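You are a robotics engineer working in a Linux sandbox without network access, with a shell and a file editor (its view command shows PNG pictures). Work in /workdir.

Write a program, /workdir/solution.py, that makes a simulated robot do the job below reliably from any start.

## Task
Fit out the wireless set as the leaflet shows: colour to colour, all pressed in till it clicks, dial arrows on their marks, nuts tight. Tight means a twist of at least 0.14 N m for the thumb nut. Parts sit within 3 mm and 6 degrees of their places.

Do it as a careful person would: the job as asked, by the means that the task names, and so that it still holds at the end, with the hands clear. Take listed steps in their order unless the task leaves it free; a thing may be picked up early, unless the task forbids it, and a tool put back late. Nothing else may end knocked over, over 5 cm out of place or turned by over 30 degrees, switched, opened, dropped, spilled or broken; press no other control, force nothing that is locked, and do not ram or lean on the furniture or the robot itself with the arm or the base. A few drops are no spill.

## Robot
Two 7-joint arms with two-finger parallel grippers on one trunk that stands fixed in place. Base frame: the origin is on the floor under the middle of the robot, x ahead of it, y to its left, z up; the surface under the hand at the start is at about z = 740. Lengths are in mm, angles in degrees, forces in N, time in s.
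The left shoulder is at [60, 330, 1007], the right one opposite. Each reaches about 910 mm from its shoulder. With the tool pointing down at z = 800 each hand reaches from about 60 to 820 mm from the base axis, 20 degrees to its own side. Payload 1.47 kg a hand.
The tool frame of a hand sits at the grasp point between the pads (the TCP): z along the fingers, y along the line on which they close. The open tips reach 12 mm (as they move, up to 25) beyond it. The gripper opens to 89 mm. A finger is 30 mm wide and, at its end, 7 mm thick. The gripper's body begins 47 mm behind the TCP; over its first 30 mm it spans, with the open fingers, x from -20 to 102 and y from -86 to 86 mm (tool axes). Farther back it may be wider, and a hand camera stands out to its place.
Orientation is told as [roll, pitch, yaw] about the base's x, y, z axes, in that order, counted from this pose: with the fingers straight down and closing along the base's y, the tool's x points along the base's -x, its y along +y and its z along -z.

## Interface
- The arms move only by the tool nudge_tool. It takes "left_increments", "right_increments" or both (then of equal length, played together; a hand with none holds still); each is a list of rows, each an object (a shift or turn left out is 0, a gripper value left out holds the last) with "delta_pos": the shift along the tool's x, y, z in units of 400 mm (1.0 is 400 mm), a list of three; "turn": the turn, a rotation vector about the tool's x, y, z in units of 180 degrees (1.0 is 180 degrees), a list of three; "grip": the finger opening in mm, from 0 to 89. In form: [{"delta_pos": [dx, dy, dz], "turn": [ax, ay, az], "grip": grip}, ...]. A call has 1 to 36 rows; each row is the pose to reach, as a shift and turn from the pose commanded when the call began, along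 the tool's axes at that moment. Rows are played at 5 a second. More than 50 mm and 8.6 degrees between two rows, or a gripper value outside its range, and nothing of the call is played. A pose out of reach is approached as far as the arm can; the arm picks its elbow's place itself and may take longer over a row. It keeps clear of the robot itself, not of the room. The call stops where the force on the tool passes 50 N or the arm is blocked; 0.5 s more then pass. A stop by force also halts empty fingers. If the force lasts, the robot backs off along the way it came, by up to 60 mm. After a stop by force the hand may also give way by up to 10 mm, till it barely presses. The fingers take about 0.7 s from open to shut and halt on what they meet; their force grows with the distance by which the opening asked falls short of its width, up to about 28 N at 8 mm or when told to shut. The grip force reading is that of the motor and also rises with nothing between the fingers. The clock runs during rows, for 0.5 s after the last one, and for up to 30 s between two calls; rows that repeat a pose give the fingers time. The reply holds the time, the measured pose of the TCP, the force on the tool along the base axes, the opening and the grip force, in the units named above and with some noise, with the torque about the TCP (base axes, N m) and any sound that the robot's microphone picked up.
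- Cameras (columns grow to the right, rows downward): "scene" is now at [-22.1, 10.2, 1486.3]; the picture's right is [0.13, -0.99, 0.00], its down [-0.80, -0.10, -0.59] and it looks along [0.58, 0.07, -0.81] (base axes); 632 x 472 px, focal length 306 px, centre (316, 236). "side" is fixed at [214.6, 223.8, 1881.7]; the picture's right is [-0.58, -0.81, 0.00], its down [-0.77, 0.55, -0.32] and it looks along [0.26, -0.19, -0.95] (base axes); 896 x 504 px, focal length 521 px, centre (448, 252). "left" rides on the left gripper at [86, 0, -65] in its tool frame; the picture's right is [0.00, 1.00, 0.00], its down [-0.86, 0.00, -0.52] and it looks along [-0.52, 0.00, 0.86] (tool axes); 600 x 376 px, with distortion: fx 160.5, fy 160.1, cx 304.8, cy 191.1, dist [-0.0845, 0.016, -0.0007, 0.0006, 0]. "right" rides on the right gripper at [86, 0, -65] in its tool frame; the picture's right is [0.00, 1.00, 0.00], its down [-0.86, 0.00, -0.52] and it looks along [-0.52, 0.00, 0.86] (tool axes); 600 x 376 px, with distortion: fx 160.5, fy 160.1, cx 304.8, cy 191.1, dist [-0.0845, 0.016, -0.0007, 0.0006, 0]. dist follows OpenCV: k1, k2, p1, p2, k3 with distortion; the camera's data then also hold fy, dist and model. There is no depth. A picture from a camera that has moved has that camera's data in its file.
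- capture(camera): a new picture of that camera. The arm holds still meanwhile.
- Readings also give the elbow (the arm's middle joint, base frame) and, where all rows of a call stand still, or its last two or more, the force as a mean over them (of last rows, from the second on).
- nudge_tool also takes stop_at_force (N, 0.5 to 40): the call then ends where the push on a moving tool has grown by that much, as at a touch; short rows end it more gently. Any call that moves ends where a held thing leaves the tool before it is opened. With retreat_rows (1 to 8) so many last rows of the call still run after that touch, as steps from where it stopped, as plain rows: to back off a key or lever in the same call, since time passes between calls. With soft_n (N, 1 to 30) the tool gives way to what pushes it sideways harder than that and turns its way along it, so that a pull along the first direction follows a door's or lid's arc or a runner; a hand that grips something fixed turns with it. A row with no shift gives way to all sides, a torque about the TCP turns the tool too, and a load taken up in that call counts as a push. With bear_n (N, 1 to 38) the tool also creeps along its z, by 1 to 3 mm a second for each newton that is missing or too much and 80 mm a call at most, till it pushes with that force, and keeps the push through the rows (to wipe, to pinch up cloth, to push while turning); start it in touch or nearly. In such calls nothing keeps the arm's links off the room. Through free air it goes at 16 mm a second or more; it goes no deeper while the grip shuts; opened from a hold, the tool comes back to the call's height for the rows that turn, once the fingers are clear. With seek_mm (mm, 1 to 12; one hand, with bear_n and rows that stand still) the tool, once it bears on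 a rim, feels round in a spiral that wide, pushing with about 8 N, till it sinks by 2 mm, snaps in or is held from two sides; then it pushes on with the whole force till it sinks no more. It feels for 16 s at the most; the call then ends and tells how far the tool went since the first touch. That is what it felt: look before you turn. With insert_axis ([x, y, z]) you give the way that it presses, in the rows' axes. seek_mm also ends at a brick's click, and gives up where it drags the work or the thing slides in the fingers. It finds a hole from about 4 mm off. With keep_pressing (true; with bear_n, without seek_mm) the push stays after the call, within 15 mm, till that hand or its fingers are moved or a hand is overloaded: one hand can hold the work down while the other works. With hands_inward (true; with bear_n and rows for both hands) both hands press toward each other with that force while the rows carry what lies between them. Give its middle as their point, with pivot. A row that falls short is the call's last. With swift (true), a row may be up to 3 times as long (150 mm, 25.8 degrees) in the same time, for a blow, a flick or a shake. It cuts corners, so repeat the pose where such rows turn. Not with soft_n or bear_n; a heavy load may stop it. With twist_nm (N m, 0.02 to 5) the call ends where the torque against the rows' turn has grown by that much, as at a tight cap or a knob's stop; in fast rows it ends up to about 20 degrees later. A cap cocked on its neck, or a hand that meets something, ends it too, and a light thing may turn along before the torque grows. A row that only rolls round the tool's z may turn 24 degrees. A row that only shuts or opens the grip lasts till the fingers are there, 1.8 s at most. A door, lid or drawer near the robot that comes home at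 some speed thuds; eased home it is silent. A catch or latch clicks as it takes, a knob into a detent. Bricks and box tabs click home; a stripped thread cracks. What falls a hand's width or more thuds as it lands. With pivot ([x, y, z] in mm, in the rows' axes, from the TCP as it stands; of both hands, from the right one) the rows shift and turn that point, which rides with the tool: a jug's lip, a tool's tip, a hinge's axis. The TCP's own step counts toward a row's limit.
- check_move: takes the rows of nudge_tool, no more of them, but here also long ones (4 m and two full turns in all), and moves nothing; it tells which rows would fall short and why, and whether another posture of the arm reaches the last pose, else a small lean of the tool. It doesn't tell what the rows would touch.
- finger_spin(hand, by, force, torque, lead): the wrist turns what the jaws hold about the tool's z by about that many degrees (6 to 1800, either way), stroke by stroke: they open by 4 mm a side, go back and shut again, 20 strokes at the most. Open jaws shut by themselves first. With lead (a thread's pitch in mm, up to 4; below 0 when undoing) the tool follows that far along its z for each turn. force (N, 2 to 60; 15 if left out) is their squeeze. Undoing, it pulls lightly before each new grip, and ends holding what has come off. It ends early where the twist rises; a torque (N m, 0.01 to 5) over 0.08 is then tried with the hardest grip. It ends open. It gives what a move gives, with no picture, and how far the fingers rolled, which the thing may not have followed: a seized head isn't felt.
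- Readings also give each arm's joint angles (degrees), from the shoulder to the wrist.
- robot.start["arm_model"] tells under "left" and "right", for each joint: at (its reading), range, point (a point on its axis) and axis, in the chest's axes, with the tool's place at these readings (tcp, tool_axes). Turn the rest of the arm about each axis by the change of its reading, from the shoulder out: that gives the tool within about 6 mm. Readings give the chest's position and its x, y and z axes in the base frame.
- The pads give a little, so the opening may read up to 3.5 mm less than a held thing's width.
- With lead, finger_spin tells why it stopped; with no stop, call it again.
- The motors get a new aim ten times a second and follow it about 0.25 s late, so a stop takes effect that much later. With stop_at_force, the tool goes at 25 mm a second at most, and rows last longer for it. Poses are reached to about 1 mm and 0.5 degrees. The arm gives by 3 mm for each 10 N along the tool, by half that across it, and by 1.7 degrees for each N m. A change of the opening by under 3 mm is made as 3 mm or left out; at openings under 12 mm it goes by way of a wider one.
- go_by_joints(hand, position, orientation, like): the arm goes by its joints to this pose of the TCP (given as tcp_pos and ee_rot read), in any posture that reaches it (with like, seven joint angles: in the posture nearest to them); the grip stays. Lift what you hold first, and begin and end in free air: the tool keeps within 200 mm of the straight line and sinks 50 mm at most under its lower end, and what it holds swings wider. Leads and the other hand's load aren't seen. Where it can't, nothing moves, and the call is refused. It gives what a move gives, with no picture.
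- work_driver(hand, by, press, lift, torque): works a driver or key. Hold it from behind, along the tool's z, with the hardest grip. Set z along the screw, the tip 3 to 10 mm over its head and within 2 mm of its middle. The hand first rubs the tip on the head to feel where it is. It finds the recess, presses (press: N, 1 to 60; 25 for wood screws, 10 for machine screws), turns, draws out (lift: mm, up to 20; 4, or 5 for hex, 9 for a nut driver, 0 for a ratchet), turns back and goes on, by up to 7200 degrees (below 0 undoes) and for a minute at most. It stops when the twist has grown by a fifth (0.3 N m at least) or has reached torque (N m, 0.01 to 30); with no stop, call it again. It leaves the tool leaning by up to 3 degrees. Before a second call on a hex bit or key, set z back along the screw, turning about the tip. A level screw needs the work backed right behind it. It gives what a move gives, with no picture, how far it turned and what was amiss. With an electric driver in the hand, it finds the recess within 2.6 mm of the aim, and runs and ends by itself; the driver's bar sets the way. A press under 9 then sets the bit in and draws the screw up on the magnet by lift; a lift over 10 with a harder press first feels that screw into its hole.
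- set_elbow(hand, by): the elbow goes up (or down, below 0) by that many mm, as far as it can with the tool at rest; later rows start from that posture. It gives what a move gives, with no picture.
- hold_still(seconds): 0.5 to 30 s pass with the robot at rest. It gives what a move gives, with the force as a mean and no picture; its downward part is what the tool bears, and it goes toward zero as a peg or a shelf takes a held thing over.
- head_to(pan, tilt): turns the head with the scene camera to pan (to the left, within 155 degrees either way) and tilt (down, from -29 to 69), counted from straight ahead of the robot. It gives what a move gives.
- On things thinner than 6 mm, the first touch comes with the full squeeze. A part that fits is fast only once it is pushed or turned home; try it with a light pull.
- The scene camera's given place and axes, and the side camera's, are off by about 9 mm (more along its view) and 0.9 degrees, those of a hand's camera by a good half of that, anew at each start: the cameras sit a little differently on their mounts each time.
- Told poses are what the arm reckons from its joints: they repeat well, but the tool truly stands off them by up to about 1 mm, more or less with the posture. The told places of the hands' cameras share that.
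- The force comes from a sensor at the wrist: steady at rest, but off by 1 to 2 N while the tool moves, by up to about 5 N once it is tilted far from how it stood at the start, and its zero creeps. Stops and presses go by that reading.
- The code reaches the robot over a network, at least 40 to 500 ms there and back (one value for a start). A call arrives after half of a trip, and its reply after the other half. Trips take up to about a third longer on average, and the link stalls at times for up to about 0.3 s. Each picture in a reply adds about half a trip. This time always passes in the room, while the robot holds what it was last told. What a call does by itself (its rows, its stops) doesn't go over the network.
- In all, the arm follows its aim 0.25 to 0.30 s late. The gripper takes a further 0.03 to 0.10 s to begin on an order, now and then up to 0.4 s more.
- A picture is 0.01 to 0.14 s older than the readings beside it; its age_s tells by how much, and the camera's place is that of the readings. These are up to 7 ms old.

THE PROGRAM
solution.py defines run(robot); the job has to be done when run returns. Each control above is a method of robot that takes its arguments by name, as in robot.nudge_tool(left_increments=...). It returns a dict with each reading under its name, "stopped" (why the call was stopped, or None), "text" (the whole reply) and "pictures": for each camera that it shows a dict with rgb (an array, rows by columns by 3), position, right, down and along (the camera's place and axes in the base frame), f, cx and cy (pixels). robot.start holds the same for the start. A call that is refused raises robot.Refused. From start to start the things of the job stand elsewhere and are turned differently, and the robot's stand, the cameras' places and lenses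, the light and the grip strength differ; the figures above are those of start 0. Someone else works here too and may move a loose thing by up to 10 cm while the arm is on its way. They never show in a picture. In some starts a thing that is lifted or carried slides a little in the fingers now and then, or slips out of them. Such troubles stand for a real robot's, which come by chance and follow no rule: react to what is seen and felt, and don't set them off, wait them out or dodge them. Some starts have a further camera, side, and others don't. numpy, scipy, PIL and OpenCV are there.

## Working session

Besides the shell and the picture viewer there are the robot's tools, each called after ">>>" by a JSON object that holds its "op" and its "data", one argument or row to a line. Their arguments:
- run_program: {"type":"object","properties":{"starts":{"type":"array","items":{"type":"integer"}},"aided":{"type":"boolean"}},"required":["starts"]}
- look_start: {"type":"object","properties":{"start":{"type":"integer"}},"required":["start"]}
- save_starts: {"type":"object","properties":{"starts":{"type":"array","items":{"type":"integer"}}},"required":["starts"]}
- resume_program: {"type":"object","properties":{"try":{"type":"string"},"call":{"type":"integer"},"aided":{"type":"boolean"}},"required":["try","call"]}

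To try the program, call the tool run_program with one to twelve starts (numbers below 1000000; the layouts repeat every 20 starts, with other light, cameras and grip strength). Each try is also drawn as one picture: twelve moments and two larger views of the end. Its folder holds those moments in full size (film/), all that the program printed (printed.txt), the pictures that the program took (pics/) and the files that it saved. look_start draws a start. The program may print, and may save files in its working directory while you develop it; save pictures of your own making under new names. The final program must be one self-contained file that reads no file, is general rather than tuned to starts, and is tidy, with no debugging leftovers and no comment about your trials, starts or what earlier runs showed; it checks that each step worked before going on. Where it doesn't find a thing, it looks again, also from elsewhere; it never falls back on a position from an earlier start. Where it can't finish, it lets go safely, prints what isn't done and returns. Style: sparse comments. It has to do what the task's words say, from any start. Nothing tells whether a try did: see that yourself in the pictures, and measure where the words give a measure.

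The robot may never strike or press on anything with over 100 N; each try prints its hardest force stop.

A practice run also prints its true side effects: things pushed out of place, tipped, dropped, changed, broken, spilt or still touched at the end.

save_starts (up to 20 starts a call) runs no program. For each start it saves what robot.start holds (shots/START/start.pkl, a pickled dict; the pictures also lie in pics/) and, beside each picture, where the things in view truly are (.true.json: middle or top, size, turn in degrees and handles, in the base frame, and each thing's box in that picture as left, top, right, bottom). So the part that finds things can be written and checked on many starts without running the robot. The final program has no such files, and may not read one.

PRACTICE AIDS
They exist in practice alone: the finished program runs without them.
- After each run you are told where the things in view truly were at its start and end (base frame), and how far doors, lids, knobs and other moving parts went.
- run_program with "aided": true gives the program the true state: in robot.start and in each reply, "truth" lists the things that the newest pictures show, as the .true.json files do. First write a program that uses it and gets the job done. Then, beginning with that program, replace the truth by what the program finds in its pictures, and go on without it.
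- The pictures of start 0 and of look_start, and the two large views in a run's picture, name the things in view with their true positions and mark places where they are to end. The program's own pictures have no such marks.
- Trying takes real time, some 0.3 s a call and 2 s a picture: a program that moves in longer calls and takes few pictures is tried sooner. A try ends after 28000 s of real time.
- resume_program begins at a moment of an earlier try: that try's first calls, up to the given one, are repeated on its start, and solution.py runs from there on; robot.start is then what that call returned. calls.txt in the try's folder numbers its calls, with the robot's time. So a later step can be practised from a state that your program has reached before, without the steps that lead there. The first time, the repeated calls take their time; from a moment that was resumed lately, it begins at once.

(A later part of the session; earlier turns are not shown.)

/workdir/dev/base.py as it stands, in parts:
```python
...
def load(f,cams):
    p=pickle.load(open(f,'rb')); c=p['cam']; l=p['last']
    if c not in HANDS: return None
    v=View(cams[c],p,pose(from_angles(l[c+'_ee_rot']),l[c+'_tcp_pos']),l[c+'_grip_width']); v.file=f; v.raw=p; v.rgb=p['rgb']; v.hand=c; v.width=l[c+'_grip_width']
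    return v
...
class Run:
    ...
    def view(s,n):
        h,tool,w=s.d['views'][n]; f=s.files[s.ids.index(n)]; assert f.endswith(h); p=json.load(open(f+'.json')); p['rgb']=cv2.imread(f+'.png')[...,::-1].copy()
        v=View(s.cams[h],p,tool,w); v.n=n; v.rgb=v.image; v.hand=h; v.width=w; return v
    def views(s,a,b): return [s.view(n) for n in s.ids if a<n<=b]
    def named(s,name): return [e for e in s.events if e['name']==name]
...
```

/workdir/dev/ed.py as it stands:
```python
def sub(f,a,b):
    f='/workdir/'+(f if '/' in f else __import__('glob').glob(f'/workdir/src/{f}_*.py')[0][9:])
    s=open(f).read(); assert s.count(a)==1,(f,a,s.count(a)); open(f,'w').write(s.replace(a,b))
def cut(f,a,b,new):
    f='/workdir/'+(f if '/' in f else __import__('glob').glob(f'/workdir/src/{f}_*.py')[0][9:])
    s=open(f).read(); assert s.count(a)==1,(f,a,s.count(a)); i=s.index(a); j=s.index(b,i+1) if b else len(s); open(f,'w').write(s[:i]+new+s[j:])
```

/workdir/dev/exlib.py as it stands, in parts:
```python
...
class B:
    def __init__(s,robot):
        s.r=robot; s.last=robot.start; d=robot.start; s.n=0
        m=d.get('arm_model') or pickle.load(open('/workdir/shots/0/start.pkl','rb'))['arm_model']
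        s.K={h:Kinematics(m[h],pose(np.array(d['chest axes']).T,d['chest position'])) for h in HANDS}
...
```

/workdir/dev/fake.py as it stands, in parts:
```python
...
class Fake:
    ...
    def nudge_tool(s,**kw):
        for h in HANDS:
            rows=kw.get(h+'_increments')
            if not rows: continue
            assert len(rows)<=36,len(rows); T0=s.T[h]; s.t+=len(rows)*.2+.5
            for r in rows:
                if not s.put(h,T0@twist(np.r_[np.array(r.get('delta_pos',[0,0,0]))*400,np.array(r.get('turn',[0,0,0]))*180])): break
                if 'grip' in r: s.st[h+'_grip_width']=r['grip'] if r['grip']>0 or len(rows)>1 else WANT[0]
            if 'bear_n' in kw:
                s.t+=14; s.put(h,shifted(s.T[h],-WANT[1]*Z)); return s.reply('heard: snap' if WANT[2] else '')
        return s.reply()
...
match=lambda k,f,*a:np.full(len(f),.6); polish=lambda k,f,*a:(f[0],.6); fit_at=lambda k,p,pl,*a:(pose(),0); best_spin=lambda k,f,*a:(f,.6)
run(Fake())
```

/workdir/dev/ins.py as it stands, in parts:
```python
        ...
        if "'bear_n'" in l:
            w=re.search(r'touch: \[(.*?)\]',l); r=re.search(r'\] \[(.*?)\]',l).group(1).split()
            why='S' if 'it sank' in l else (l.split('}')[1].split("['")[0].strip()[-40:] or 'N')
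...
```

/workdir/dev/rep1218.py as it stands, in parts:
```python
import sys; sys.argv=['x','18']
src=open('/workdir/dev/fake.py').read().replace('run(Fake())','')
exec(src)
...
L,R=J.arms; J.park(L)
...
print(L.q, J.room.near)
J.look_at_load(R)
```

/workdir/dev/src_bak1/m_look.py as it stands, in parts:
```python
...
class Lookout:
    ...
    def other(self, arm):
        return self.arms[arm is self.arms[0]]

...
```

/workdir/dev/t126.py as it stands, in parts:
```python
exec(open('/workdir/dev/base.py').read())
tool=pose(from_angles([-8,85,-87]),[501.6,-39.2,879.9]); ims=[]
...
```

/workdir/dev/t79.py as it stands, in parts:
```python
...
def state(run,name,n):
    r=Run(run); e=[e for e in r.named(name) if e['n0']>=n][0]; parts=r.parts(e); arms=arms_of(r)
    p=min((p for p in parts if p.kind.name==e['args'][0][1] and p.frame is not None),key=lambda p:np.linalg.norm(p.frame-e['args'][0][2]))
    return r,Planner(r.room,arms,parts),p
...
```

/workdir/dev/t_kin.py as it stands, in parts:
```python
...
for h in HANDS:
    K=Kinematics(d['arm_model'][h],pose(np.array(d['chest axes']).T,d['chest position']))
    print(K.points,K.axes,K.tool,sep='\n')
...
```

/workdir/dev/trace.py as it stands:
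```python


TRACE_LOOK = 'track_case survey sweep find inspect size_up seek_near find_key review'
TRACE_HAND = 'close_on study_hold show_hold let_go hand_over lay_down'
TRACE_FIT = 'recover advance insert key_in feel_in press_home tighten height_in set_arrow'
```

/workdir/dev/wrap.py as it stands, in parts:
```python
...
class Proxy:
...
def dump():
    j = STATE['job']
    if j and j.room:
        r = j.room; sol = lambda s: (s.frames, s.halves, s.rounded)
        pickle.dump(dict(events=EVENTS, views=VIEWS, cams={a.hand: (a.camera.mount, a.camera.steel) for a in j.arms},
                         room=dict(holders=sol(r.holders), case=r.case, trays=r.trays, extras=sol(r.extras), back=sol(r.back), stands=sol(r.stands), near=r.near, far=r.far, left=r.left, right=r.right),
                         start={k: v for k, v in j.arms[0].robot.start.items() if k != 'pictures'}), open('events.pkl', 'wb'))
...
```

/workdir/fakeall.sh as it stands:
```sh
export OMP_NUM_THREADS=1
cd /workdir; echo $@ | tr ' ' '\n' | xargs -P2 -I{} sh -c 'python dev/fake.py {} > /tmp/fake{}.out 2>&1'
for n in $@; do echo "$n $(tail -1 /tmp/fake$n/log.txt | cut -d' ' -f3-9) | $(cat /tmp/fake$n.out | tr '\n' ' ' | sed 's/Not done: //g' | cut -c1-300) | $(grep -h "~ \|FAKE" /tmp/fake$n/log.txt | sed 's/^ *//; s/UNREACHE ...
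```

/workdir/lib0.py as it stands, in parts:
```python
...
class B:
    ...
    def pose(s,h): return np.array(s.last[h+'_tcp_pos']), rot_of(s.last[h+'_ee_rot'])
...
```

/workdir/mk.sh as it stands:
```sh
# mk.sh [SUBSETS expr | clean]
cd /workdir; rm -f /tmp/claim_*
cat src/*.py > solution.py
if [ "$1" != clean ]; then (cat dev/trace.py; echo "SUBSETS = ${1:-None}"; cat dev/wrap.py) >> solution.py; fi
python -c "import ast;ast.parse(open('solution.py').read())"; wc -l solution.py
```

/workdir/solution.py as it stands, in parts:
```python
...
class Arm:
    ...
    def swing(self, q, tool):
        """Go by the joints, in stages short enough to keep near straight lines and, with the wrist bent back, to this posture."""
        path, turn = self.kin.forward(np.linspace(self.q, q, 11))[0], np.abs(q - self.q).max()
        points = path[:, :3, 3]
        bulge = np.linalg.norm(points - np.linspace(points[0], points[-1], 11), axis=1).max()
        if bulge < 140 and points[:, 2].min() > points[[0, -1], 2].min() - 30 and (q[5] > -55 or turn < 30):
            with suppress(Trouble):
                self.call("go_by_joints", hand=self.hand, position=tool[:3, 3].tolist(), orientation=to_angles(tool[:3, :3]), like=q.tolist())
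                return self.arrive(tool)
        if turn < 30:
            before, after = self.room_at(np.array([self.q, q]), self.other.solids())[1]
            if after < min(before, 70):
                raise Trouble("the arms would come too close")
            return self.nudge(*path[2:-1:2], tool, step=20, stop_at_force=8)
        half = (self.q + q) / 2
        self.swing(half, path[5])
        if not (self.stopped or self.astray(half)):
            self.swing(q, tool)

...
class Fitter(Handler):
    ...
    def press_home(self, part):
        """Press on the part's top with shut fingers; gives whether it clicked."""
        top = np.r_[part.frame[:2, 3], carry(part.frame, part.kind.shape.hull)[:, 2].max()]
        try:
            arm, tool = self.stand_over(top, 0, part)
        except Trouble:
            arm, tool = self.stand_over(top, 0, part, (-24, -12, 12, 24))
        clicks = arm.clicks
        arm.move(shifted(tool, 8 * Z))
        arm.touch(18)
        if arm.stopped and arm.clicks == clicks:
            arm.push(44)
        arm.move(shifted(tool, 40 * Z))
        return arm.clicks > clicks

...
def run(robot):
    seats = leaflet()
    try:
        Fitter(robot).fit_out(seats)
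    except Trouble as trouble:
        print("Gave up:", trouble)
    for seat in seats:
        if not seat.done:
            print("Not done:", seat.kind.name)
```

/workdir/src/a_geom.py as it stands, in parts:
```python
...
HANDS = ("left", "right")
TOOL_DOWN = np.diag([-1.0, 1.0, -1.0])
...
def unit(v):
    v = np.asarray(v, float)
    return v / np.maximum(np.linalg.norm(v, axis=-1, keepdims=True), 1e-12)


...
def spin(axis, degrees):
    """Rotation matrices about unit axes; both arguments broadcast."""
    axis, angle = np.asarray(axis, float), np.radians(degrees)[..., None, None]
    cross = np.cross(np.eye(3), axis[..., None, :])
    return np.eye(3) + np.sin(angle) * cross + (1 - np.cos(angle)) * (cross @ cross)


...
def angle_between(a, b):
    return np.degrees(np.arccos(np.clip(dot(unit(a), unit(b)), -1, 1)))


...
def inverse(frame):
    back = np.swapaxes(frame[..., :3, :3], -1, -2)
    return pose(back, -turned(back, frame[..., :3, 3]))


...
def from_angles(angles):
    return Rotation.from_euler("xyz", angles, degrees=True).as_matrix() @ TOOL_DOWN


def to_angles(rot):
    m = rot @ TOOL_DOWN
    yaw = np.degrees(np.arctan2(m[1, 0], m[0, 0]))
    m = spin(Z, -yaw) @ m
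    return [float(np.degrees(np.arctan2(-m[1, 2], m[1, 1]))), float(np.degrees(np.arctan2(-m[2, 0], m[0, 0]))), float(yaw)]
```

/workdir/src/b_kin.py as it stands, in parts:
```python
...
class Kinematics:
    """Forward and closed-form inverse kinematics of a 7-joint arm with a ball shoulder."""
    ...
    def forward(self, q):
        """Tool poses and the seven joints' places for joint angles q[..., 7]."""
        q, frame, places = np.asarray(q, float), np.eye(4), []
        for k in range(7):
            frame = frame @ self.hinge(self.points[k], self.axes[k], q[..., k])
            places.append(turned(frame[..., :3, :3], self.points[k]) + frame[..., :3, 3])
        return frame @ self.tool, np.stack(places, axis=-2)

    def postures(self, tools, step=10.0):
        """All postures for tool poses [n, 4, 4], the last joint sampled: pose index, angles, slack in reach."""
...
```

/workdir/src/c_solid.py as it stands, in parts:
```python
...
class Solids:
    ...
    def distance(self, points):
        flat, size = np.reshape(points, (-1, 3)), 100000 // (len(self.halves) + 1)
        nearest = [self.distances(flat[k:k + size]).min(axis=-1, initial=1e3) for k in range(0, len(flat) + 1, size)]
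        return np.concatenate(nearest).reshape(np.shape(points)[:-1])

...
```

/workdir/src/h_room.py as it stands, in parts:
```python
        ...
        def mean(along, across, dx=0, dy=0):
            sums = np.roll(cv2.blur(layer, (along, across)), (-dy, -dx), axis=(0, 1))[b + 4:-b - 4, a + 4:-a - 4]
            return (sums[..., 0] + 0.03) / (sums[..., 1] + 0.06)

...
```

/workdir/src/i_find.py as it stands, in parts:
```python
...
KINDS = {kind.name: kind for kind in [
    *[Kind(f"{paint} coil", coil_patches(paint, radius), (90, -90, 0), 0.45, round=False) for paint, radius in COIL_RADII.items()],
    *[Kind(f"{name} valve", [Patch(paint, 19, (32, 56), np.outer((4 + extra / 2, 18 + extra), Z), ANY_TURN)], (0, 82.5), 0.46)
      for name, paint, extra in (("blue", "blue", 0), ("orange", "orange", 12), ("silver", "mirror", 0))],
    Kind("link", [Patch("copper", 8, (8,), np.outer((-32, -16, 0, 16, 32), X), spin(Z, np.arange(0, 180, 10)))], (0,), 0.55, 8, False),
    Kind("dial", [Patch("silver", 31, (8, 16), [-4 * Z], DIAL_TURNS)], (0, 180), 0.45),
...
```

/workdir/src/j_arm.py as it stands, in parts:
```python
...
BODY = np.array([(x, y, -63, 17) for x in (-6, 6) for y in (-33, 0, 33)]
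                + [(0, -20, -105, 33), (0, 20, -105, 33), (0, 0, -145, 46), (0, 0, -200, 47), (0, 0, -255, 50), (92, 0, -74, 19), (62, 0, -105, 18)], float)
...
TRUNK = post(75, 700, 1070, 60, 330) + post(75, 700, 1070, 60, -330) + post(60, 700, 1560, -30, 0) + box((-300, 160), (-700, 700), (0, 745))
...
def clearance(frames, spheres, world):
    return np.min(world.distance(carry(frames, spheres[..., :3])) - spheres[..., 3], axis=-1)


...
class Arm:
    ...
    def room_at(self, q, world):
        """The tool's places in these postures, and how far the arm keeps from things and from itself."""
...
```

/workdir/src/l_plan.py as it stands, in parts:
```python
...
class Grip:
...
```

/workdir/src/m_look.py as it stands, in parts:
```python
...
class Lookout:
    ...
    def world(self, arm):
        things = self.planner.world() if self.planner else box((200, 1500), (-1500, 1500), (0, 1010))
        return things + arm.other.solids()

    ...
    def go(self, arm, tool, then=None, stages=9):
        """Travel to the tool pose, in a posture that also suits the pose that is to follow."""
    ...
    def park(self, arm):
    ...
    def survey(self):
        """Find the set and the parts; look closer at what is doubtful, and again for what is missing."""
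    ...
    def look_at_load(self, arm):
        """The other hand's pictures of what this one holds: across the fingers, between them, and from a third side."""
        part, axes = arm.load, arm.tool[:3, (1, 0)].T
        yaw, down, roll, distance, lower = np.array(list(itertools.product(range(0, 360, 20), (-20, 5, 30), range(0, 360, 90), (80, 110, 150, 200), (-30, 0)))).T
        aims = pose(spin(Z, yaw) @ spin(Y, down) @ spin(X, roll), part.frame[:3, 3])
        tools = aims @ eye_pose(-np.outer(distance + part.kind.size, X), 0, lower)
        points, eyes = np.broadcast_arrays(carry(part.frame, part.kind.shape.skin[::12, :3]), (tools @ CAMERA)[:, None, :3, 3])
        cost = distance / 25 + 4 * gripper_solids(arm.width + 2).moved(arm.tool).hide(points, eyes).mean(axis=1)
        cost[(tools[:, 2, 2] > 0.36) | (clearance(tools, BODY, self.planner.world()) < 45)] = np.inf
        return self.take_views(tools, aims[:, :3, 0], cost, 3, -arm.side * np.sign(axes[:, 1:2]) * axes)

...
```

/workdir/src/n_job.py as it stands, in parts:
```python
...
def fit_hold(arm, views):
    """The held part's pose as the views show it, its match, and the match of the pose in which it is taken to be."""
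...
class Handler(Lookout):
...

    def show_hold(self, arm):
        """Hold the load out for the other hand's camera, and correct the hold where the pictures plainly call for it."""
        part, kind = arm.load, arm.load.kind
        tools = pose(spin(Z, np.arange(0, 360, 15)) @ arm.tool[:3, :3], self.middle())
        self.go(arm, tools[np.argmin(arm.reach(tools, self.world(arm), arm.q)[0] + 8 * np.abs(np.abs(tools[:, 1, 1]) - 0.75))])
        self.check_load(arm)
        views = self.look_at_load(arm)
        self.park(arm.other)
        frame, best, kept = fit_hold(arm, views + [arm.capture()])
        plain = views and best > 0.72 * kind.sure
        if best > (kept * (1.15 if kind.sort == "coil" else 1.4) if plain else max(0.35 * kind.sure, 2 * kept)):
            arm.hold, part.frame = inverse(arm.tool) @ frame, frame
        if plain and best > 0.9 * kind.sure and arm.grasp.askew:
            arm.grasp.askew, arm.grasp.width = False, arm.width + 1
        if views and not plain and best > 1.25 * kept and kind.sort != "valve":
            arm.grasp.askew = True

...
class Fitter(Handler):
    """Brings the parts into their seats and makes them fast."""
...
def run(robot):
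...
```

```bash
cd /workdir && cat > /tmp/s.py <<'E'
exec(open('/workdir/dev/base.py').read())
import re
st=pickle.load(open('/workdir/shots/0/start.pkl','rb'))
K={h[0]:Kinematics(st['arm_model'][h],pose(np.array(st['chest axes']).T,st['chest position'])) for h in HANDS}
rows=[]
for f in sorted(glob.glob('runs/0[12]*/log.txt')):
    if f.split('/')[1][:3]<'014': continue
    stack=[]; pend=None; ref=0
    for l in open(f):
        s=l.strip()
        if s.startswith('> '): stack.append(s.split()[1])
        elif s.startswith(('< ','! ')) and stack: stack.pop()
        ctx='show' if 'show_hold' in stack else stack[-1] if stack else ''
        if s.startswith('STRAYED'):
            a,b=[np.array(x.replace('.',' ').split(),float) for x in re.findall(r'\[(.*?)\]',s)]; o=a-b
            d=np.abs(np.r_[o[[1,3,4,5,6]],o[0]+o[2],o[0]/3]).max(); pend=(a,d) if d>15 else None
        elif s.startswith('#') and pend:
            h=s.split()[2]; T,P=K[h].forward(pend[0])
            print(f.split('/')[1].replace('start',''),ctx[:6],h,int(pend[1]),pend[0].astype(int),T[:3,3].astype(int),'z',(T[:3,2]*10).round().astype(int),'wrist',P[5].astype(int),int(TRUNK.distance(P[5]))); pend=None
E
python /tmp/s.py
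```

```text
014_500 hand_o r 35 [  7  37  25 143 -28 -74 -35] [462  42 931] z [ 5  8 -1] wrist [ 313 -162  885] 207
014_500 show l 117 [ 81  28 -24 144  57 -73 -10] [480  55 991] z [10 -1  0] wrist [231  69 925] 194
014_504 hand_o r 60 [  4  39  28 138 -43 -73 -40] [433  77 961] z [3 9 0] wrist [ 337 -150  888] 228
014_514 insert l 50 [  36  -16  -12  114   -3   81 -110] [ 431  179 1084] z [  0   0 -10] wrist [ 360  213 1329] 358
014_515 close_ l 18 [ 11  62   0  46   7  67 126] [772 167 828] z [  1  -1 -10] wrist [ 681  209 1066] 557
015_600 hand_o r 64 [  8  35  18 139 -42 -70 -12] [464  45 935] z [ 4  9 -1] wrist [ 352 -183  893] 243
015_601 lay_do l 17 [ -39   37    3   95   26   87 -151] [483 505 820] z [-2 -7 -7] wrist [ 480  643 1038] 434
016_700 hand_o r 87 [  7  33  10 130 -53 -68 -35] [517  14 966] z [ 4  9 -1] wrist [ 422 -221  922] 303
016_700 hand_o r 43 [  8  36   5 131 -53 -72 -28] [524 -16 939] z [ 5  9 -1] wrist [ 418 -247  897] 292
016_707 hand_o l 58 [-38   9 -12 102 -17  51 -26] [ 412  812 1035] z [ 0  4 -9] wrist [ 351  665 1239] 406
016_712 close_ l 148 [ -64   17   46  161 -103  -78  114] [ 304  147 1021] z [  1 -10   0] wrist [281 395 953] 156
018_804 hand_o l 51 [-24  31  31 142 -68 -71 -10] [462  55 997] z [ 4 -9  0] wrist [378 289 924] 246
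018_817 hand_o l 73 [-15  36  21 125 -82 -68 110] [492  45 975] z [  2 -10  -1] wrist [461 297 929] 327
018_817 hand_o l 36 [-86  79 110 125  -3  38  26] [ 545  210 1167] z [  2 -10  -1] wrist [ 422  437 1164] 317
020_923 show r 32 [-17  72  61 150 136  94  80] [297 121 955] z [5 7 4] wrist [ 207 -109  883] 146
020_925 show r 90 [-18  46  33 117 -62 -54 -82] [598 -17 966] z [ 5  9 -1] wrist [ 485 -243  913] 358
021_1000 hand_o r 82 [-26  34  41 135 -57 -55 -34] [524 -18 991] z [ 5  9 -1] wrist [ 410 -245  947] 285
021_1002 insert l 23 [-63   0  71 129   1  51 -89] [498 265 897] z [  0   0 -10] wrist [ 423  279 1144] 301
021_1002 show l 18 [-63   0  85 162 142 153 153] [ 305  111 1218] z [ 0 -3 10] wrist [275 243 998] 156
021_1005 show l 21 [-25  60  46 142 152 108 138] [534  60 888] z [ 9 -3  4] wrist [316 192 847] 186
021_1005 show l 284 [-36  59  63 160 156 110  34] [439  40 955] z [ 9 -3  3] wrist [231 187 911] 147
021_1005 show r 24 [-12  59  43 140 151 113  93] [490  11 900] z [8 4 5] wrist [ 296 -148  840] 166
021_1005 show r 299 [  6  68  41 130 165 124 112] [472  65 859] z [8 3 4] wrist [259 -68 801] 114
021_1006 show l 42 [  5 -44  32 166 -77 102  27] [ 302  437 1152] z [2 9 3] wrist [ 192  206 1116] 115
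021_1009 show l 17 [ -8  59  11  79  59 132 -45] [471 133 947] z [-7 -6  3] wrist [625 337 916] 490
021_1009 show l 20 [ 72  64  -9  69 -58 139  42] [395  22 948] z [2 9 3] wrist [ 292 -212  915] 185
021_1010 show l 16 [ -5  55   9  84  61 131 -48] [457 114 957] z [-7 -6  3] wrist [613 318 928] 478
021_1010 show l 20 [ 82  59 -25  91 -19 141 150] [260 113 923] z [-3  9  4] wrist [ 295 -139  886] 195
021_1010 sweep l 21 [ 53 -21  -9 160  41 -10  -4] [429  71 970] z [ 6 -5 -7] wrist [ 225  173 1090] 153
021_1016 show r 16 [  1  54  14  86  67 122 -45] [446 -20 965] z [-7  6  3] wrist [ 598 -226  933] 473
021_1018 show l 116 [-75  35  61 148 -85 -52 -86] [ 471  178 1006] z [ 5 -9 -1] wrist [350 401 959] 223
024_1174 show l 16 [  11    9   14  105   17   62 -122] [525  55 990] z [  0  -3 -10] wrist [ 463  152 1221] 396
```

```bash
cd /workdir && cat > /tmp/s2.py <<'E'
exec(open('/workdir/dev/base.py').read())
import re,collections
rows=[]
for f in sorted(glob.glob('runs/0[12]*/events.pkl')):
    if f.split('/')[1][:3]<'018': continue
    d=pickle.load(open(f,'rb'))
    for e in d['events']:
        if e['name']=='show_hold' and 'n1' in e:
            holder=e['args'][0][1]; side=-1 if holder=='left' else 1; last=e['n0']+1; k=0
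            for n in range(e['n0']+1,e['n1']+1):
                if n in d['views'] and d['views'][n][0]!=holder:
                    T=d['views'][n][1]; rows.append((k,n-last-1,T[0,2],-side*T[1,2],T[2,2],T[2,3],(T[:3,3]-250*T[:3,2])[2])); last=n; k+=1
R=np.array(rows)
for k in range(3):
    r=R[R[:,0]==k]; az=np.degrees(np.arctan2(r[:,2],r[:,3]))
    print('view',k,len(r),'moves',r[:,1].mean().round(1))
    for lo in range(-120,180,30):
        m=(az>=lo)&(az<lo+30)
        if m.any(): print('  az',lo,m.sum(),'moves %.1f'%r[m,1].mean(),'up',(r[m,4]>.2).sum(),'low tcp',(r[m,5]<915).sum(),'low wrist',(r[m,6]<900).sum())
E
python /tmp/s2.py
```

```text
view 0 431 moves 2.1
  az -90 1 moves 2.0 up 0 low tcp 0 low wrist 0
  az -60 101 moves 1.9 up 5 low tcp 22 low wrist 7
  az -30 190 moves 1.9 up 18 low tcp 7 low wrist 22
  az 0 93 moves 2.2 up 26 low tcp 4 low wrist 25
  az 30 41 moves 3.2 up 15 low tcp 4 low wrist 15
  az 60 5 moves 2.8 up 1 low tcp 0 low wrist 1
view 1 417 moves 2.9
  az -120 2 moves 1.0 up 0 low tcp 0 low wrist 0
  az -90 14 moves 1.8 up 0 low tcp 0 low wrist 0
  az -60 100 moves 2.6 up 2 low tcp 5 low wrist 3
  az -30 27 moves 2.3 up 6 low tcp 2 low wrist 5
  az 0 38 moves 2.2 up 14 low tcp 6 low wrist 15
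  az 30 155 moves 2.9 up 66 low tcp 29 low wrist 70
  az 60 41 moves 4.6 up 20 low tcp 3 low wrist 20
  az 90 28 moves 3.0 up 2 low tcp 1 low wrist 2
  az 120 9 moves 2.8 up 1 low tcp 0 low wrist 1
  az 150 3 moves 2.3 up 0 low tcp 0 low wrist 0
view 2 296 moves 4.1
  az -90 6 moves 3.3 up 0 low tcp 0 low wrist 0
  az -60 16 moves 3.4 up 8 low tcp 0 low wrist 1
  az -30 22 moves 2.6 up 15 low tcp 1 low wrist 13
  az 0 13 moves 2.2 up 10 low tcp 0 low wrist 8
  az 30 13 moves 2.3 up 5 low tcp 3 low wrist 5
  az 60 44 moves 3.7 up 29 low tcp 6 low wrist 28
  az 90 63 moves 4.7 up 40 low tcp 18 low wrist 44
  az 120 113 moves 4.6 up 31 low tcp 36 low wrist 36
  az 150 6 moves 7.7 up 5 low tcp 0 low wrist 5
```

```bash
cd /workdir && nproc && cat > dev/third.py <<'E'
exec(open('/workdir/dev/base.py').read())
from types import SimpleNamespace as NS
out=[]; t0=time.time()
fs=[f for f in sorted(glob.glob('/workdir/runs/0[12]*/events.pkl')) if f.split('/')[-2][:3]>='018' and glob.glob(os.path.dirname(f)+'/pics/*.png')][::-1]
for f in fs[int(sys.argv[1])::2]:
    r=Run(f.split('/')[-2])
    for e in r.named('fit_hold'):
        _,hand,tool,w,hold,load,q=e['args'][0]; ns=[v[1] for v in e['args'][1]]
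        if len(ns)!=4 or time.time()-t0>270: continue
        side=-1 if hand=='left' else 1; T=r.d['views'][ns[2]][1]
        if np.degrees(np.arctan2(T[0,2],-side*T[1,2]))<75: continue
        V=[r.view(n) for n in ns]; kind=KINDS[load[1]]; arm=NS(load=NS(kind=kind),width=w,tool=tool,hold=hold)
        res=[]
        for vs in (V,V[:2]+V[3:]):
            frame,best,kept=fit_hold(arm,vs); plain=best>.72*kind.sure
            take=best>(kept*(1.15 if kind.sort=='coil' else 1.4) if plain else max(.35*kind.sure,2*kept))
            res.append((frame if take else tool@hold,take,plain,(not plain) and best>1.25*kept and kind.sort!='valve',best/kind.sure,kept/kind.sure))
        a,b=res; ax=2 if kind.round else 0
        out.append((f.split('/')[-2],ns[0],kind.name,np.linalg.norm((a[0]-b[0])[:3,3]),max(angle_between(a[0][:3,ax],b[0][:3,ax]),angle_between(a[0][:3,2],b[0][:3,2])),a[1:],b[1:]))
pickle.dump(out,open(f'/tmp/third{sys.argv[1]}.pkl','wb'))
E
export OMP_NUM_THREADS=1; python dev/third.py 0 & python dev/third.py 1; wait; python - <<'E'
import pickle,collections
o=sum((pickle.load(open(f'/tmp/third{k}.pkl','rb')) for k in (0,1)),[])
print(len(o),collections.Counter(x[2].split()[-1] for x in o))
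for x in o:
    if x[3]>1.5 or x[4]>4 or x[5][2]!=x[6][2]: print(x[0],x[1],x[2],'%.1fmm %.0fdeg'%x[3:5],[round(float(v),2) for v in x[5]],[round(float(v),2) for v in x[6]])
E
```

```text
2
16 Counter({'valve': 14, 'coil': 2})
```

```bash
cd /workdir && for d in runs/01[5-9]* runs/02*; do echo -n "$(basename $d | sed s/start//):$(ls $d/pics 2>/dev/null | wc -l) "; done; python - <<'E'
import pickle
for k in (0,1): print([(x[0][-4:],x[1]) for x in pickle.load(open(f'/tmp/third{k}.pkl','rb'))])
E
```

```text
015_600:0 015_601:0 015_604:0 015_605:0 015_606:0 015_608:0 015_609:0 015_612:0 015_613:0 015_615:0 015_616:0 015_618:0 016_700:0 016_702:0 016_703:0 016_706:0 016_707:0 016_709:0 016_710:0 016_711:0 016_712:0 016_714:0 016_717:0 016_719:0 017_702:0 018_801:0 018_803:0 018_804:0 018_805:0 018_807:0 018_808:0 018_812:0 018_813:0 018_814:0 018_815:0 018_817:0 018_819:0 019_904:0 020_923:0 020_924:0 020_925:0 020_937:0 021_1000:0 021_1002:0 021_1004:0 021_1005:0 021_1006:0 021_1009:0 021_1010:0 021_1011:0 021_1014:0 021_1016:0 021_1017:0 021_1018:0 022_1006:202 022_1010:118 023_1100:608 023_1101:612 023_1103:466 023_1106:470 023_1107:588 023_1108:380 023_1110:630 023_1112:650 023_1113:452 023_1114:748 023_1115:702 023_1119:700 024_1114:176 024_1130:174 024_1134:166 024_1135:144 024_1150:178 024_1154:200 024_1174:206 024_1194:184 025_1130:8 026_1310:222 026_1314:172 026_1315:146 026_1330:156 026_1334:190 026_1354:152 027_1200:836 027_1202:428 027_1204:502 027_1205:496 027_1209:480 027_1210:510 027_1211:414 027_1214:618 027_1216:1016 027_1217:584 027_1218:546 027_1219:574 028_1218:0 [('1330', 262), ('1314', 253), ('1194', 209), ('1194', 228), ('1194', 315), ('1154', 186), ('1154', 276), ('1154', 365), ('1130', 132), ('1010', 130)]
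[('1315', 221), ('1174', 292), ('1150', 131), ('1150', 303), ('1134', 210), ('1006', 257)]
```

```bash
cd /workdir && cat > /tmp/r2.py <<'E'
src=open('/workdir/dev/rep1218.py').read().replace('J.look_at_load(R)','')
exec(src)
qm=np.array([-61.4,12.7,53.6,123.1,84.4,82.5,76.0]); Tm=pose(from_angles([-92.5,-63.4,12.8]),[555.5,177.2,1079.3])
got={}
J.take_views=lambda tools,rays,cost,count,wanted: got.update(tools=tools,cost=cost,rays=rays,wanted=wanted)
J.look_at_load(R)
ok=np.isfinite(got['cost']); tools=got['tools'][ok]
idx,Q,_=L.kin.postures(tools,5.0)
high=pose(spin(Z,np.arange(0,360,15))[:,None]@TOOL_DOWN,[(430,0,1080),(430,180,1080),(430,360,1080),(330,440,1130)]).reshape(-1,4,4)
hi,H,_=L.kin.postures(high,1.25)
from scipy.spatial import cKDTree
d,k=cKDTree(Q).query(2*qm-H)
for i in np.argsort(d)[:6]:
    T=tools[idx[k[i]]]; print(d[i].round(1),high[hi[i]][:3,3],H[i].round(),'->',Q[k[i]].round(),T[:3,3].round(),np.round(to_angles(T[:3,:3])),T[:3,2].round(1),got['cost'][ok][idx[k[i]]].round(1),angle_between(-got['rays'][ok][idx[k[i]]],got['wanted'][1]).round())
E
python /tmp/r2.py
```

```text
[ -17.3  -34.4   -3.1  120.8   -1.8   93.5 -140. ] 301.88627698972005
37.8 [ 430.    0. 1080.] [-70. -45.  77.  91.  45.  99. 130.] -> [-69.  69.  43. 177. 113.  85.  15.] [320.  99. 932.] [-107.  -10.   60.] [ 0.8 -0.5  0.3] 9.1 48.0
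37.8 [ 430.    0. 1080.] [-69. -43.  78.  91.  43.  97. 131.] -> [-69.  69.  43. 177. 113.  85.  15.] [320.  99. 932.] [-107.  -10.   60.] [ 0.8 -0.5  0.3] 9.1 48.0
37.9 [ 430.    0. 1080.] [-71. -48.  75.  91.  47. 100. 144.] -> [-69.  69.  43. 177. 113.  85.  15.] [320.  99. 932.] [-107.  -10.   60.] [ 0.8 -0.5  0.3] 9.1 48.0
38.0 [ 430.    0. 1080.] [-70. -45.  77.  91.  45.  99. 145.] -> [-69.  69.  43. 177. 113.  85.  15.] [320.  99. 932.] [-107.  -10.   60.] [ 0.8 -0.5  0.3] 9.1 48.0
38.2 [ 430.    0. 1080.] [-71. -48.  75.  91.  47. 100. 129.] -> [-69.  69.  43. 177. 113.  85.  15.] [320.  99. 932.] [-107.  -10.   60.] [ 0.8 -0.5  0.3] 9.1 48.0
38.3 [ 430.    0. 1080.] [-68. -41.  79.  92.  41.  96. 132.] -> [-69.  69.  43. 177. 113.  85.  15.] [320.  99. 932.] [-107.  -10.   60.] [ 0.8 -0.5  0.3] 9.1 48.0
```

```bash
cd /workdir && cat > dev/showstat.py <<'E'
import sys
src=open('/workdir/dev/fake.py').read().replace('run(Fake())','')
exec(src)
F=Fake(); J=Fitter(Proxy(F)); J.survey(); rng=np.random.default_rng(1); rec=[]; nv=[]; sep=[]; err=[]
_g=F.go_by_joints
def g(hand,position,orientation,like):
    a=[x for x in J.arms if x.hand==hand][0]
    if not a.load and a.other.load: rec.append(list(like)+[position[2],a.room_at(np.linspace(a.q,like,30),J.planner.world())[1].min(),a.kin.forward(like)[1][5,2]])
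    return _g(hand,position,orientation,like)
F.go_by_joints=g
def fh(arm,views):
    r=[unit(v.eye-arm.load.frame[:3,3]) for v in views[:-1]]; nv.append(len(r))
    if len(r)>1: sep.append(max(min(angle_between(a,b),180-angle_between(a,b)) for a in r for b in r)); err.append([min(min(angle_between(a,s*arm.tool[:3,k]) for s in(1,-1)) for a in r) for k in (1,0)])
    return arm.load.frame,.6,.6
fit_hold=fh
k=[p for p in J.parts if p.kind.name=='knob'][0]
for i in range(14):
    A=J.arms[i%2]; A.other.load=None; k.frame=None
    try:
        J.park(A.other); J.go(A,pose(spin(Z,rng.uniform(0,360))@spin(Y,rng.choice([0,0,15,-15,30,-30,60]))@TOOL_DOWN,[500,A.side*100,960]))
        F.st[A.hand+'_grip_width']=23; J.state.update(F.st); A.load=k; A.hold=pose(pos=[0,0,15]); k.frame=A.tool@A.hold; A.grasp=Grip(A,inverse(A.hold),24)
        J.show_hold(A)
    except Trouble as e: pass
R=np.array(rec)
print(sys.argv[1],'views',np.bincount(nv),'moves',len(R),'q5>125',(abs(R[:,4])>125).sum(),'q6<-45',(R[:,5]<-45).sum(),'q6>120',(R[:,5]>120).sum(),'q4>158',(R[:,3]>158).sum(),'gap<20',(R[:,8]<20).sum(),'wrist<880',(R[:,9]<880).sum(),'sep',np.percentile(sep,[0,50]).round(),'off',np.mean(err,0).round(),np.max(err,0).round())
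E
export OMP_NUM_THREADS=1; echo OLD; echo 18 5 2 10 | tr ' ' '\n' | xargs -P2 -I{} python dev/showstat.py {}
python - <<'E'
exec(open('/workdir/dev/ed.py').read())
sub('m','''        cost[(tools[:, 2, 2] > 0.36) | (clearance(tools, BODY, self.planner.world()) < 45)] = np.inf
''','''        ahead, inward, up = (tools[:, :3, 2] * (1, arm.side, 1)).T
        cost[(up > 0.36) | (ahead > 2 * inward) | (clearance(tools, BODY, self.planner.world()) < 45)] = np.inf
''')
E
echo NEW; echo 18 5 2 10 | tr ' ' '\n' | xargs -P2 -I{} python dev/showstat.py {}
```

```text
OLD
5 views [ 0  0  0 13] moves 154 q5>125 30 q6<-45 8 q6>120 13 q4>158 2 gap<20 0 wrist<880 1 sep [76. 79.] off [19. 17.] [34. 30.]
18 views [ 0  0  0 13] moves 147 q5>125 16 q6<-45 8 q6>120 15 q4>158 21 gap<20 8 wrist<880 1 sep [40. 82.] off [31. 19.] [70. 42.]
2 views [ 0  0  1 12] moves 141 q5>125 14 q6<-45 6 q6>120 12 q4>158 23 gap<20 2 wrist<880 0 sep [60. 79.] off [21. 20.] [38. 30.]
10 views [ 0  0  1 12] moves 153 q5>125 29 q6<-45 1 q6>120 16 q4>158 24 gap<20 0 wrist<880 0 sep [64. 82.] off [21. 19.] [44. 40.]
NEW
5 views [ 0  0  0 13] moves 113 q5>125 27 q6<-45 4 q6>120 2 q4>158 2 gap<20 0 wrist<880 0 sep [64. 79.] off [19. 15.] [34. 30.]
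18 views [ 0  0  0 13] moves 121 q5>125 29 q6<-45 10 q6>120 2 q4>158 23 gap<20 0 wrist<880 2 sep [60. 82.] off [22. 18.] [36. 30.]
2 views [ 0  0  0 13] moves 105 q5>125 17 q6<-45 8 q6>120 4 q4>158 17 gap<20 0 wrist<880 0 sep [62. 80.] off [21. 16.] [38. 31.]
10 views [ 0  0  0 13] moves 111 q5>125 43 q6<-45 1 q6>120 3 q4>158 23 gap<20 0 wrist<880 0 sep [62. 82.] off [23. 19.] [38. 45.]
```

```bash
cd /workdir && export OMP_NUM_THREADS=1; python -c "
import pickle;print(pickle.load(open('shots/0/start.pkl','rb'))['arm_model']['left']['range'])"
cp src/m_look.py /tmp/m_keep.py; cp src/j_arm.py /tmp/j_keep.py
sed -i 's/(up > 0.36)/(up > 0.1)/' src/m_look.py; echo "A up<=0.1"; echo 18 5 2 10 | tr ' ' '\n' | xargs -P2 -I{} python dev/showstat.py {}
cp /tmp/m_keep.py src/m_look.py; sed -i 's/(up > 0.36)/(up > 0.36 * (ahead < 0.2))/' src/m_look.py; echo "B up only if not ahead"; echo 18 5 2 10 | tr ' ' '\n' | xargs -P2 -I{} python dev/showstat.py {}
cp /tmp/m_keep.py src/m_look.py; sed -i 's/(up > 0.36) | (ahead > 2 \* inward)/(up > 0.36 * (ahead < 0.2)) | (ahead > 1.3 * inward)/' src/m_look.py; echo "C B + az<52"; echo 18 5 2 10 | tr ' ' '\n' | xargs -P2 -I{} python dev/showstat.py {}
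cp /tmp/m_keep.py src/m_look.py; sed -i 's/(up > 0.36) | (ahead > 2 \* inward)/(up > 0.1) | (ahead > 1.3 * inward)/' src/m_look.py; echo "D A + az<52"; echo 18 5 2 10 | tr ' ' '\n' | xargs -P2 -I{} python dev/showstat.py {}
cp /tmp/m_keep.py src/m_look.py
```

```text
[[-175.0, 175.0], [-116.0, 118.0], [-175.0, 175.0], [-3.0, 181.0], [-175.0, 175.0], [-95.0, 178.0], [-175.0, 175.0]]
A up<=0.1
5 views [ 0  0  0 13] moves 99 q5>125 9 q6<-45 16 q6>120 4 q4>158 1 gap<20 0 wrist<880 2 sep [62. 79.] off [16. 16.] [34. 30.]
2 views [ 0  0  0 13] moves 103 q5>125 12 q6<-45 14 q6>120 4 q4>158 20 gap<20 0 wrist<880 2 sep [62. 79.] off [17. 19.] [38. 35.]
18 views [ 0  0  0 13] moves 115 q5>125 15 q6<-45 13 q6>120 1 q4>158 22 gap<20 0 wrist<880 2 sep [62. 79.] off [20. 23.] [49. 45.]
10 views [ 0  0  0 13] moves 100 q5>125 20 q6<-45 8 q6>120 1 q4>158 8 gap<20 0 wrist<880 1 sep [62. 79.] off [19. 19.] [34. 40.]
B up only if not ahead
5 views [ 0  0  0 13] moves 102 q5>125 9 q6<-45 17 q6>120 4 q4>158 3 gap<20 0 wrist<880 2 sep [62. 79.] off [18. 16.] [34. 30.]
18 views [ 0  0  0 13] moves 121 q5>125 18 q6<-45 13 q6>120 3 q4>158 23 gap<20 0 wrist<880 2 sep [60. 80.] off [23. 18.] [37. 30.]
2 views [ 0  0  0 13] moves 94 q5>125 10 q6<-45 7 q6>120 5 q4>158 20 gap<20 0 wrist<880 0 sep [62. 79.] off [20. 20.] [38. 32.]
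10 views [ 0  0  0 13] moves 110 q5>125 16 q6<-45 6 q6>120 1 q4>158 16 gap<20 0 wrist<880 0 sep [62. 79.] off [20. 22.] [33. 45.]
C B + az<52
5 views [ 0  0  0 13] moves 102 q5>125 9 q6<-45 17 q6>120 4 q4>158 3 gap<20 0 wrist<880 2 sep [62. 79.] off [18. 16.] [34. 30.]
2 views [ 0  0  0 13] moves 94 q5>125 10 q6<-45 7 q6>120 5 q4>158 20 gap<20 0 wrist<880 0 sep [62. 79.] off [20. 20.] [38. 32.]
18 views [ 0  0  0 13] moves 119 q5>125 16 q6<-45 13 q6>120 3 q4>158 24 gap<20 0 wrist<880 2 sep [60. 79.] off [23. 17.] [37. 30.]
10 views [ 0  0  0 13] moves 110 q5>125 16 q6<-45 6 q6>120 1 q4>158 16 gap<20 0 wrist<880 0 sep [62. 79.] off [20. 22.] [33. 45.]
D A + az<52
5 views [ 0  0  0 13] moves 99 q5>125 9 q6<-45 16 q6>120 4 q4>158 1 gap<20 0 wrist<880 2 sep [62. 79.] off [16. 16.] [34. 30.]
2 views [ 0  0  0 13] moves 103 q5>125 12 q6<-45 14 q6>120 4 q4>158 20 gap<20 0 wrist<880 2 sep [62. 79.] off [17. 19.] [38. 35.]
18 views [ 0  0  0 13] moves 116 q5>125 16 q6<-45 13 q6>120 1 q4>158 18 gap<20 0 wrist<880 2 sep [62. 79.] off [18. 23.] [37. 45.]
10 views [ 0  0  0 13] moves 100 q5>125 20 q6<-45 8 q6>120 1 q4>158 8 gap<20 0 wrist<880 1 sep [62. 79.] off [19. 19.] [34. 40.]
```

```bash
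cd /workdir && export OMP_NUM_THREADS=1
sed -i 's/(up > 0.36) | (ahead > 2 \* inward)/(up > 0.36) | (tools[:, 2, 0] > 0.9) | (ahead > 2 * inward)/' src/m_look.py; echo "E no camera-up level"; echo 18 5 2 10 | tr ' ' '\n' | xargs -P2 -I{} python dev/showstat.py {}
cp /tmp/m_keep.py src/m_look.py
sed -i 's/(up > 0.36) | (ahead > 2 \* inward)/(up > 0.1) | (tools[:, 2, 0] > 0.9) | (ahead > 2 * inward)/' src/m_look.py; echo "F E + no up"; echo 18 5 2 10 | tr ' ' '\n' | xargs -P2 -I{} python dev/showstat.py {}
cp /tmp/m_keep.py src/m_look.py
sed -i 's/(up > 0.36) | (ahead > 2 \* inward)/(up > 0.36 * (ahead < 0.2)) | (tools[:, 2, 0] > 0.9) | (ahead > 2 * inward)/' src/m_look.py; echo "G E + B"; echo 18 5 2 10 | tr ' ' '\n' | xargs -P2 -I{} python dev/showstat.py {}
cp /tmp/m_keep.py src/m_look.py
```

```text
E no camera-up level
5 views [ 0  0  0 13] moves 109 q5>125 27 q6<-45 4 q6>120 3 q4>158 2 gap<20 0 wrist<880 0 sep [76. 79.] off [18. 15.] [26. 30.]
18 views [ 0  0  0 13] moves 110 q5>125 28 q6<-45 1 q6>120 3 q4>158 17 gap<20 0 wrist<880 0 sep [74. 82.] off [21. 15.] [36. 30.]
2 views [ 0  0  0 13] moves 105 q5>125 17 q6<-45 8 q6>120 4 q4>158 17 gap<20 0 wrist<880 0 sep [62. 80.] off [21. 16.] [38. 31.]
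10 views [ 0  0  0 13] moves 115 q5>125 45 q6<-45 1 q6>120 3 q4>158 28 gap<20 0 wrist<880 0 sep [62. 82.] off [23. 19.] [38. 45.]
F E + no up
5 views [ 0  0  0 13] moves 98 q5>125 12 q6<-45 15 q6>120 4 q4>158 4 gap<20 0 wrist<880 0 sep [62. 80.] off [16. 16.] [34. 30.]
18 views [ 0  0  0 13] moves 97 q5>125 16 q6<-45 3 q6>120 0 q4>158 23 gap<20 0 wrist<880 0 sep [62. 79.] off [19. 21.] [37. 40.]
2 views [ 0  0  0 13] moves 92 q5>125 12 q6<-45 5 q6>120 4 q4>158 20 gap<20 0 wrist<880 0 sep [62. 79.] off [17. 19.] [38. 35.]
10 views [ 0  0  0 13] moves 96 q5>125 19 q6<-45 4 q6>120 1 q4>158 9 gap<20 0 wrist<880 0 sep [62. 80.] off [19. 22.] [33. 45.]
G E + B
5 views [ 0  0  0 13] moves 92 q5>125 11 q6<-45 7 q6>120 4 q4>158 5 gap<20 0 wrist<880 0 sep [79. 80.] off [17. 18.] [31. 30.]
18 views [ 0  0  0 13] moves 108 q5>125 19 q6<-45 4 q6>120 3 q4>158 25 gap<20 0 wrist<880 0 sep [62. 80.] off [23. 18.] [37. 30.]
2 views [ 0  0  0 13] moves 94 q5>125 10 q6<-45 7 q6>120 5 q4>158 20 gap<20 0 wrist<880 0 sep [62. 79.] off [20. 20.] [38. 32.]
10 views [ 0  0  0 13] moves 111 q5>125 18 q6<-45 6 q6>120 1 q4>158 14 gap<20 2 wrist<880 0 sep [62. 79.] off [20. 21.] [33. 45.]
```

```bash
cd /workdir && export OMP_NUM_THREADS=1 && python - <<'E'
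exec(open('/workdir/dev/ed.py').read())
sub('m','''        cost[(up > 0.36) | (ahead > 2 * inward) | (clearance(tools, BODY, self.planner.world()) < 45)] = np.inf
''','''        awkward = (ahead > 2 * inward) | (up > np.where(ahead < 0.2, 0.36, 0)) | (tools[:, 2, 0] > 0.9)
        cost[awkward | (clearance(tools, BODY, self.planner.world()) < 45)] = np.inf
''')
sub('j','''        if bulge < 140 and points[:, 2].min() > points[[0, -1], 2].min() - 30 and (q[5] > -55 or turn < 30):
''','''        easy = q[5] > -45 and abs(q[4]) < 145
        if bulge < 140 and points[:, 2].min() > points[[0, -1], 2].min() - 30 and (easy or turn < 30):
''')
sub('j','with the wrist bent back, to this posture','with the wrist bent far, to this posture')
sub('n','''            except Trouble:
                part.troubles += 1
''','''            except Trouble as trouble:
                print("Setback:", trouble)
                part.troubles += 1
''')
E
bash mk.sh && bash fakeall.sh 2 9 18 5 && bash mk.sh clean && cp solution.py dev/solution_029.py && cp -r src dev/src_bak14 && diff dev/solution_027.py solution.py
```

```text
2767 solution.py
2 cpu 61 rss 198 t 1517.6037630135481 |  |  1 the way is too winding;
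9 cpu 73 rss 203 t 1654.8488981308747 | Setback: the left arm did not get there  |  3 FAKE ; 1 the left arm did not get there; 2 the way is too winding;
18 cpu 76 rss 200 t 1611.4133417969238 |  |  3 FAKE ; 1 the left arm did not get there;
5 cpu 66 rss 197 t 1559.99432458545 |  |  1 out of reach;
2642 solution.py
1362c1362
<         """Go by the joints, in stages short enough to keep near straight lines and, with the wrist bent back, to this posture."""
---
>         """Go by the joints, in stages short enough to keep near straight lines and, with the wrist bent far, to this posture."""
1366c1366,1367
<         if bulge < 140 and points[:, 2].min() > points[[0, -1], 2].min() - 30 and (q[5] > -55 or turn < 30):
---
>         easy = q[5] > -45 and abs(q[4]) < 145
>         if bulge < 140 and points[:, 2].min() > points[[0, -1], 2].min() - 30 and (easy or turn < 30):
1987c1988,1990
<         cost[(tools[:, 2, 2] > 0.36) | (clearance(tools, BODY, self.planner.world()) < 45)] = np.inf
---
>         ahead, inward, up = (tools[:, :3, 2] * (1, arm.side, 1)).T
>         awkward = (ahead > 2 * inward) | (up > np.where(ahead < 0.2, 0.36, 0)) | (tools[:, 2, 0] > 0.9)
>         cost[awkward | (clearance(tools, BODY, self.planner.world()) < 45)] = np.inf
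2599c2602,2603
<             except Trouble:
---
>             except Trouble as trouble:
>                 print("Setback:", trouble)
```

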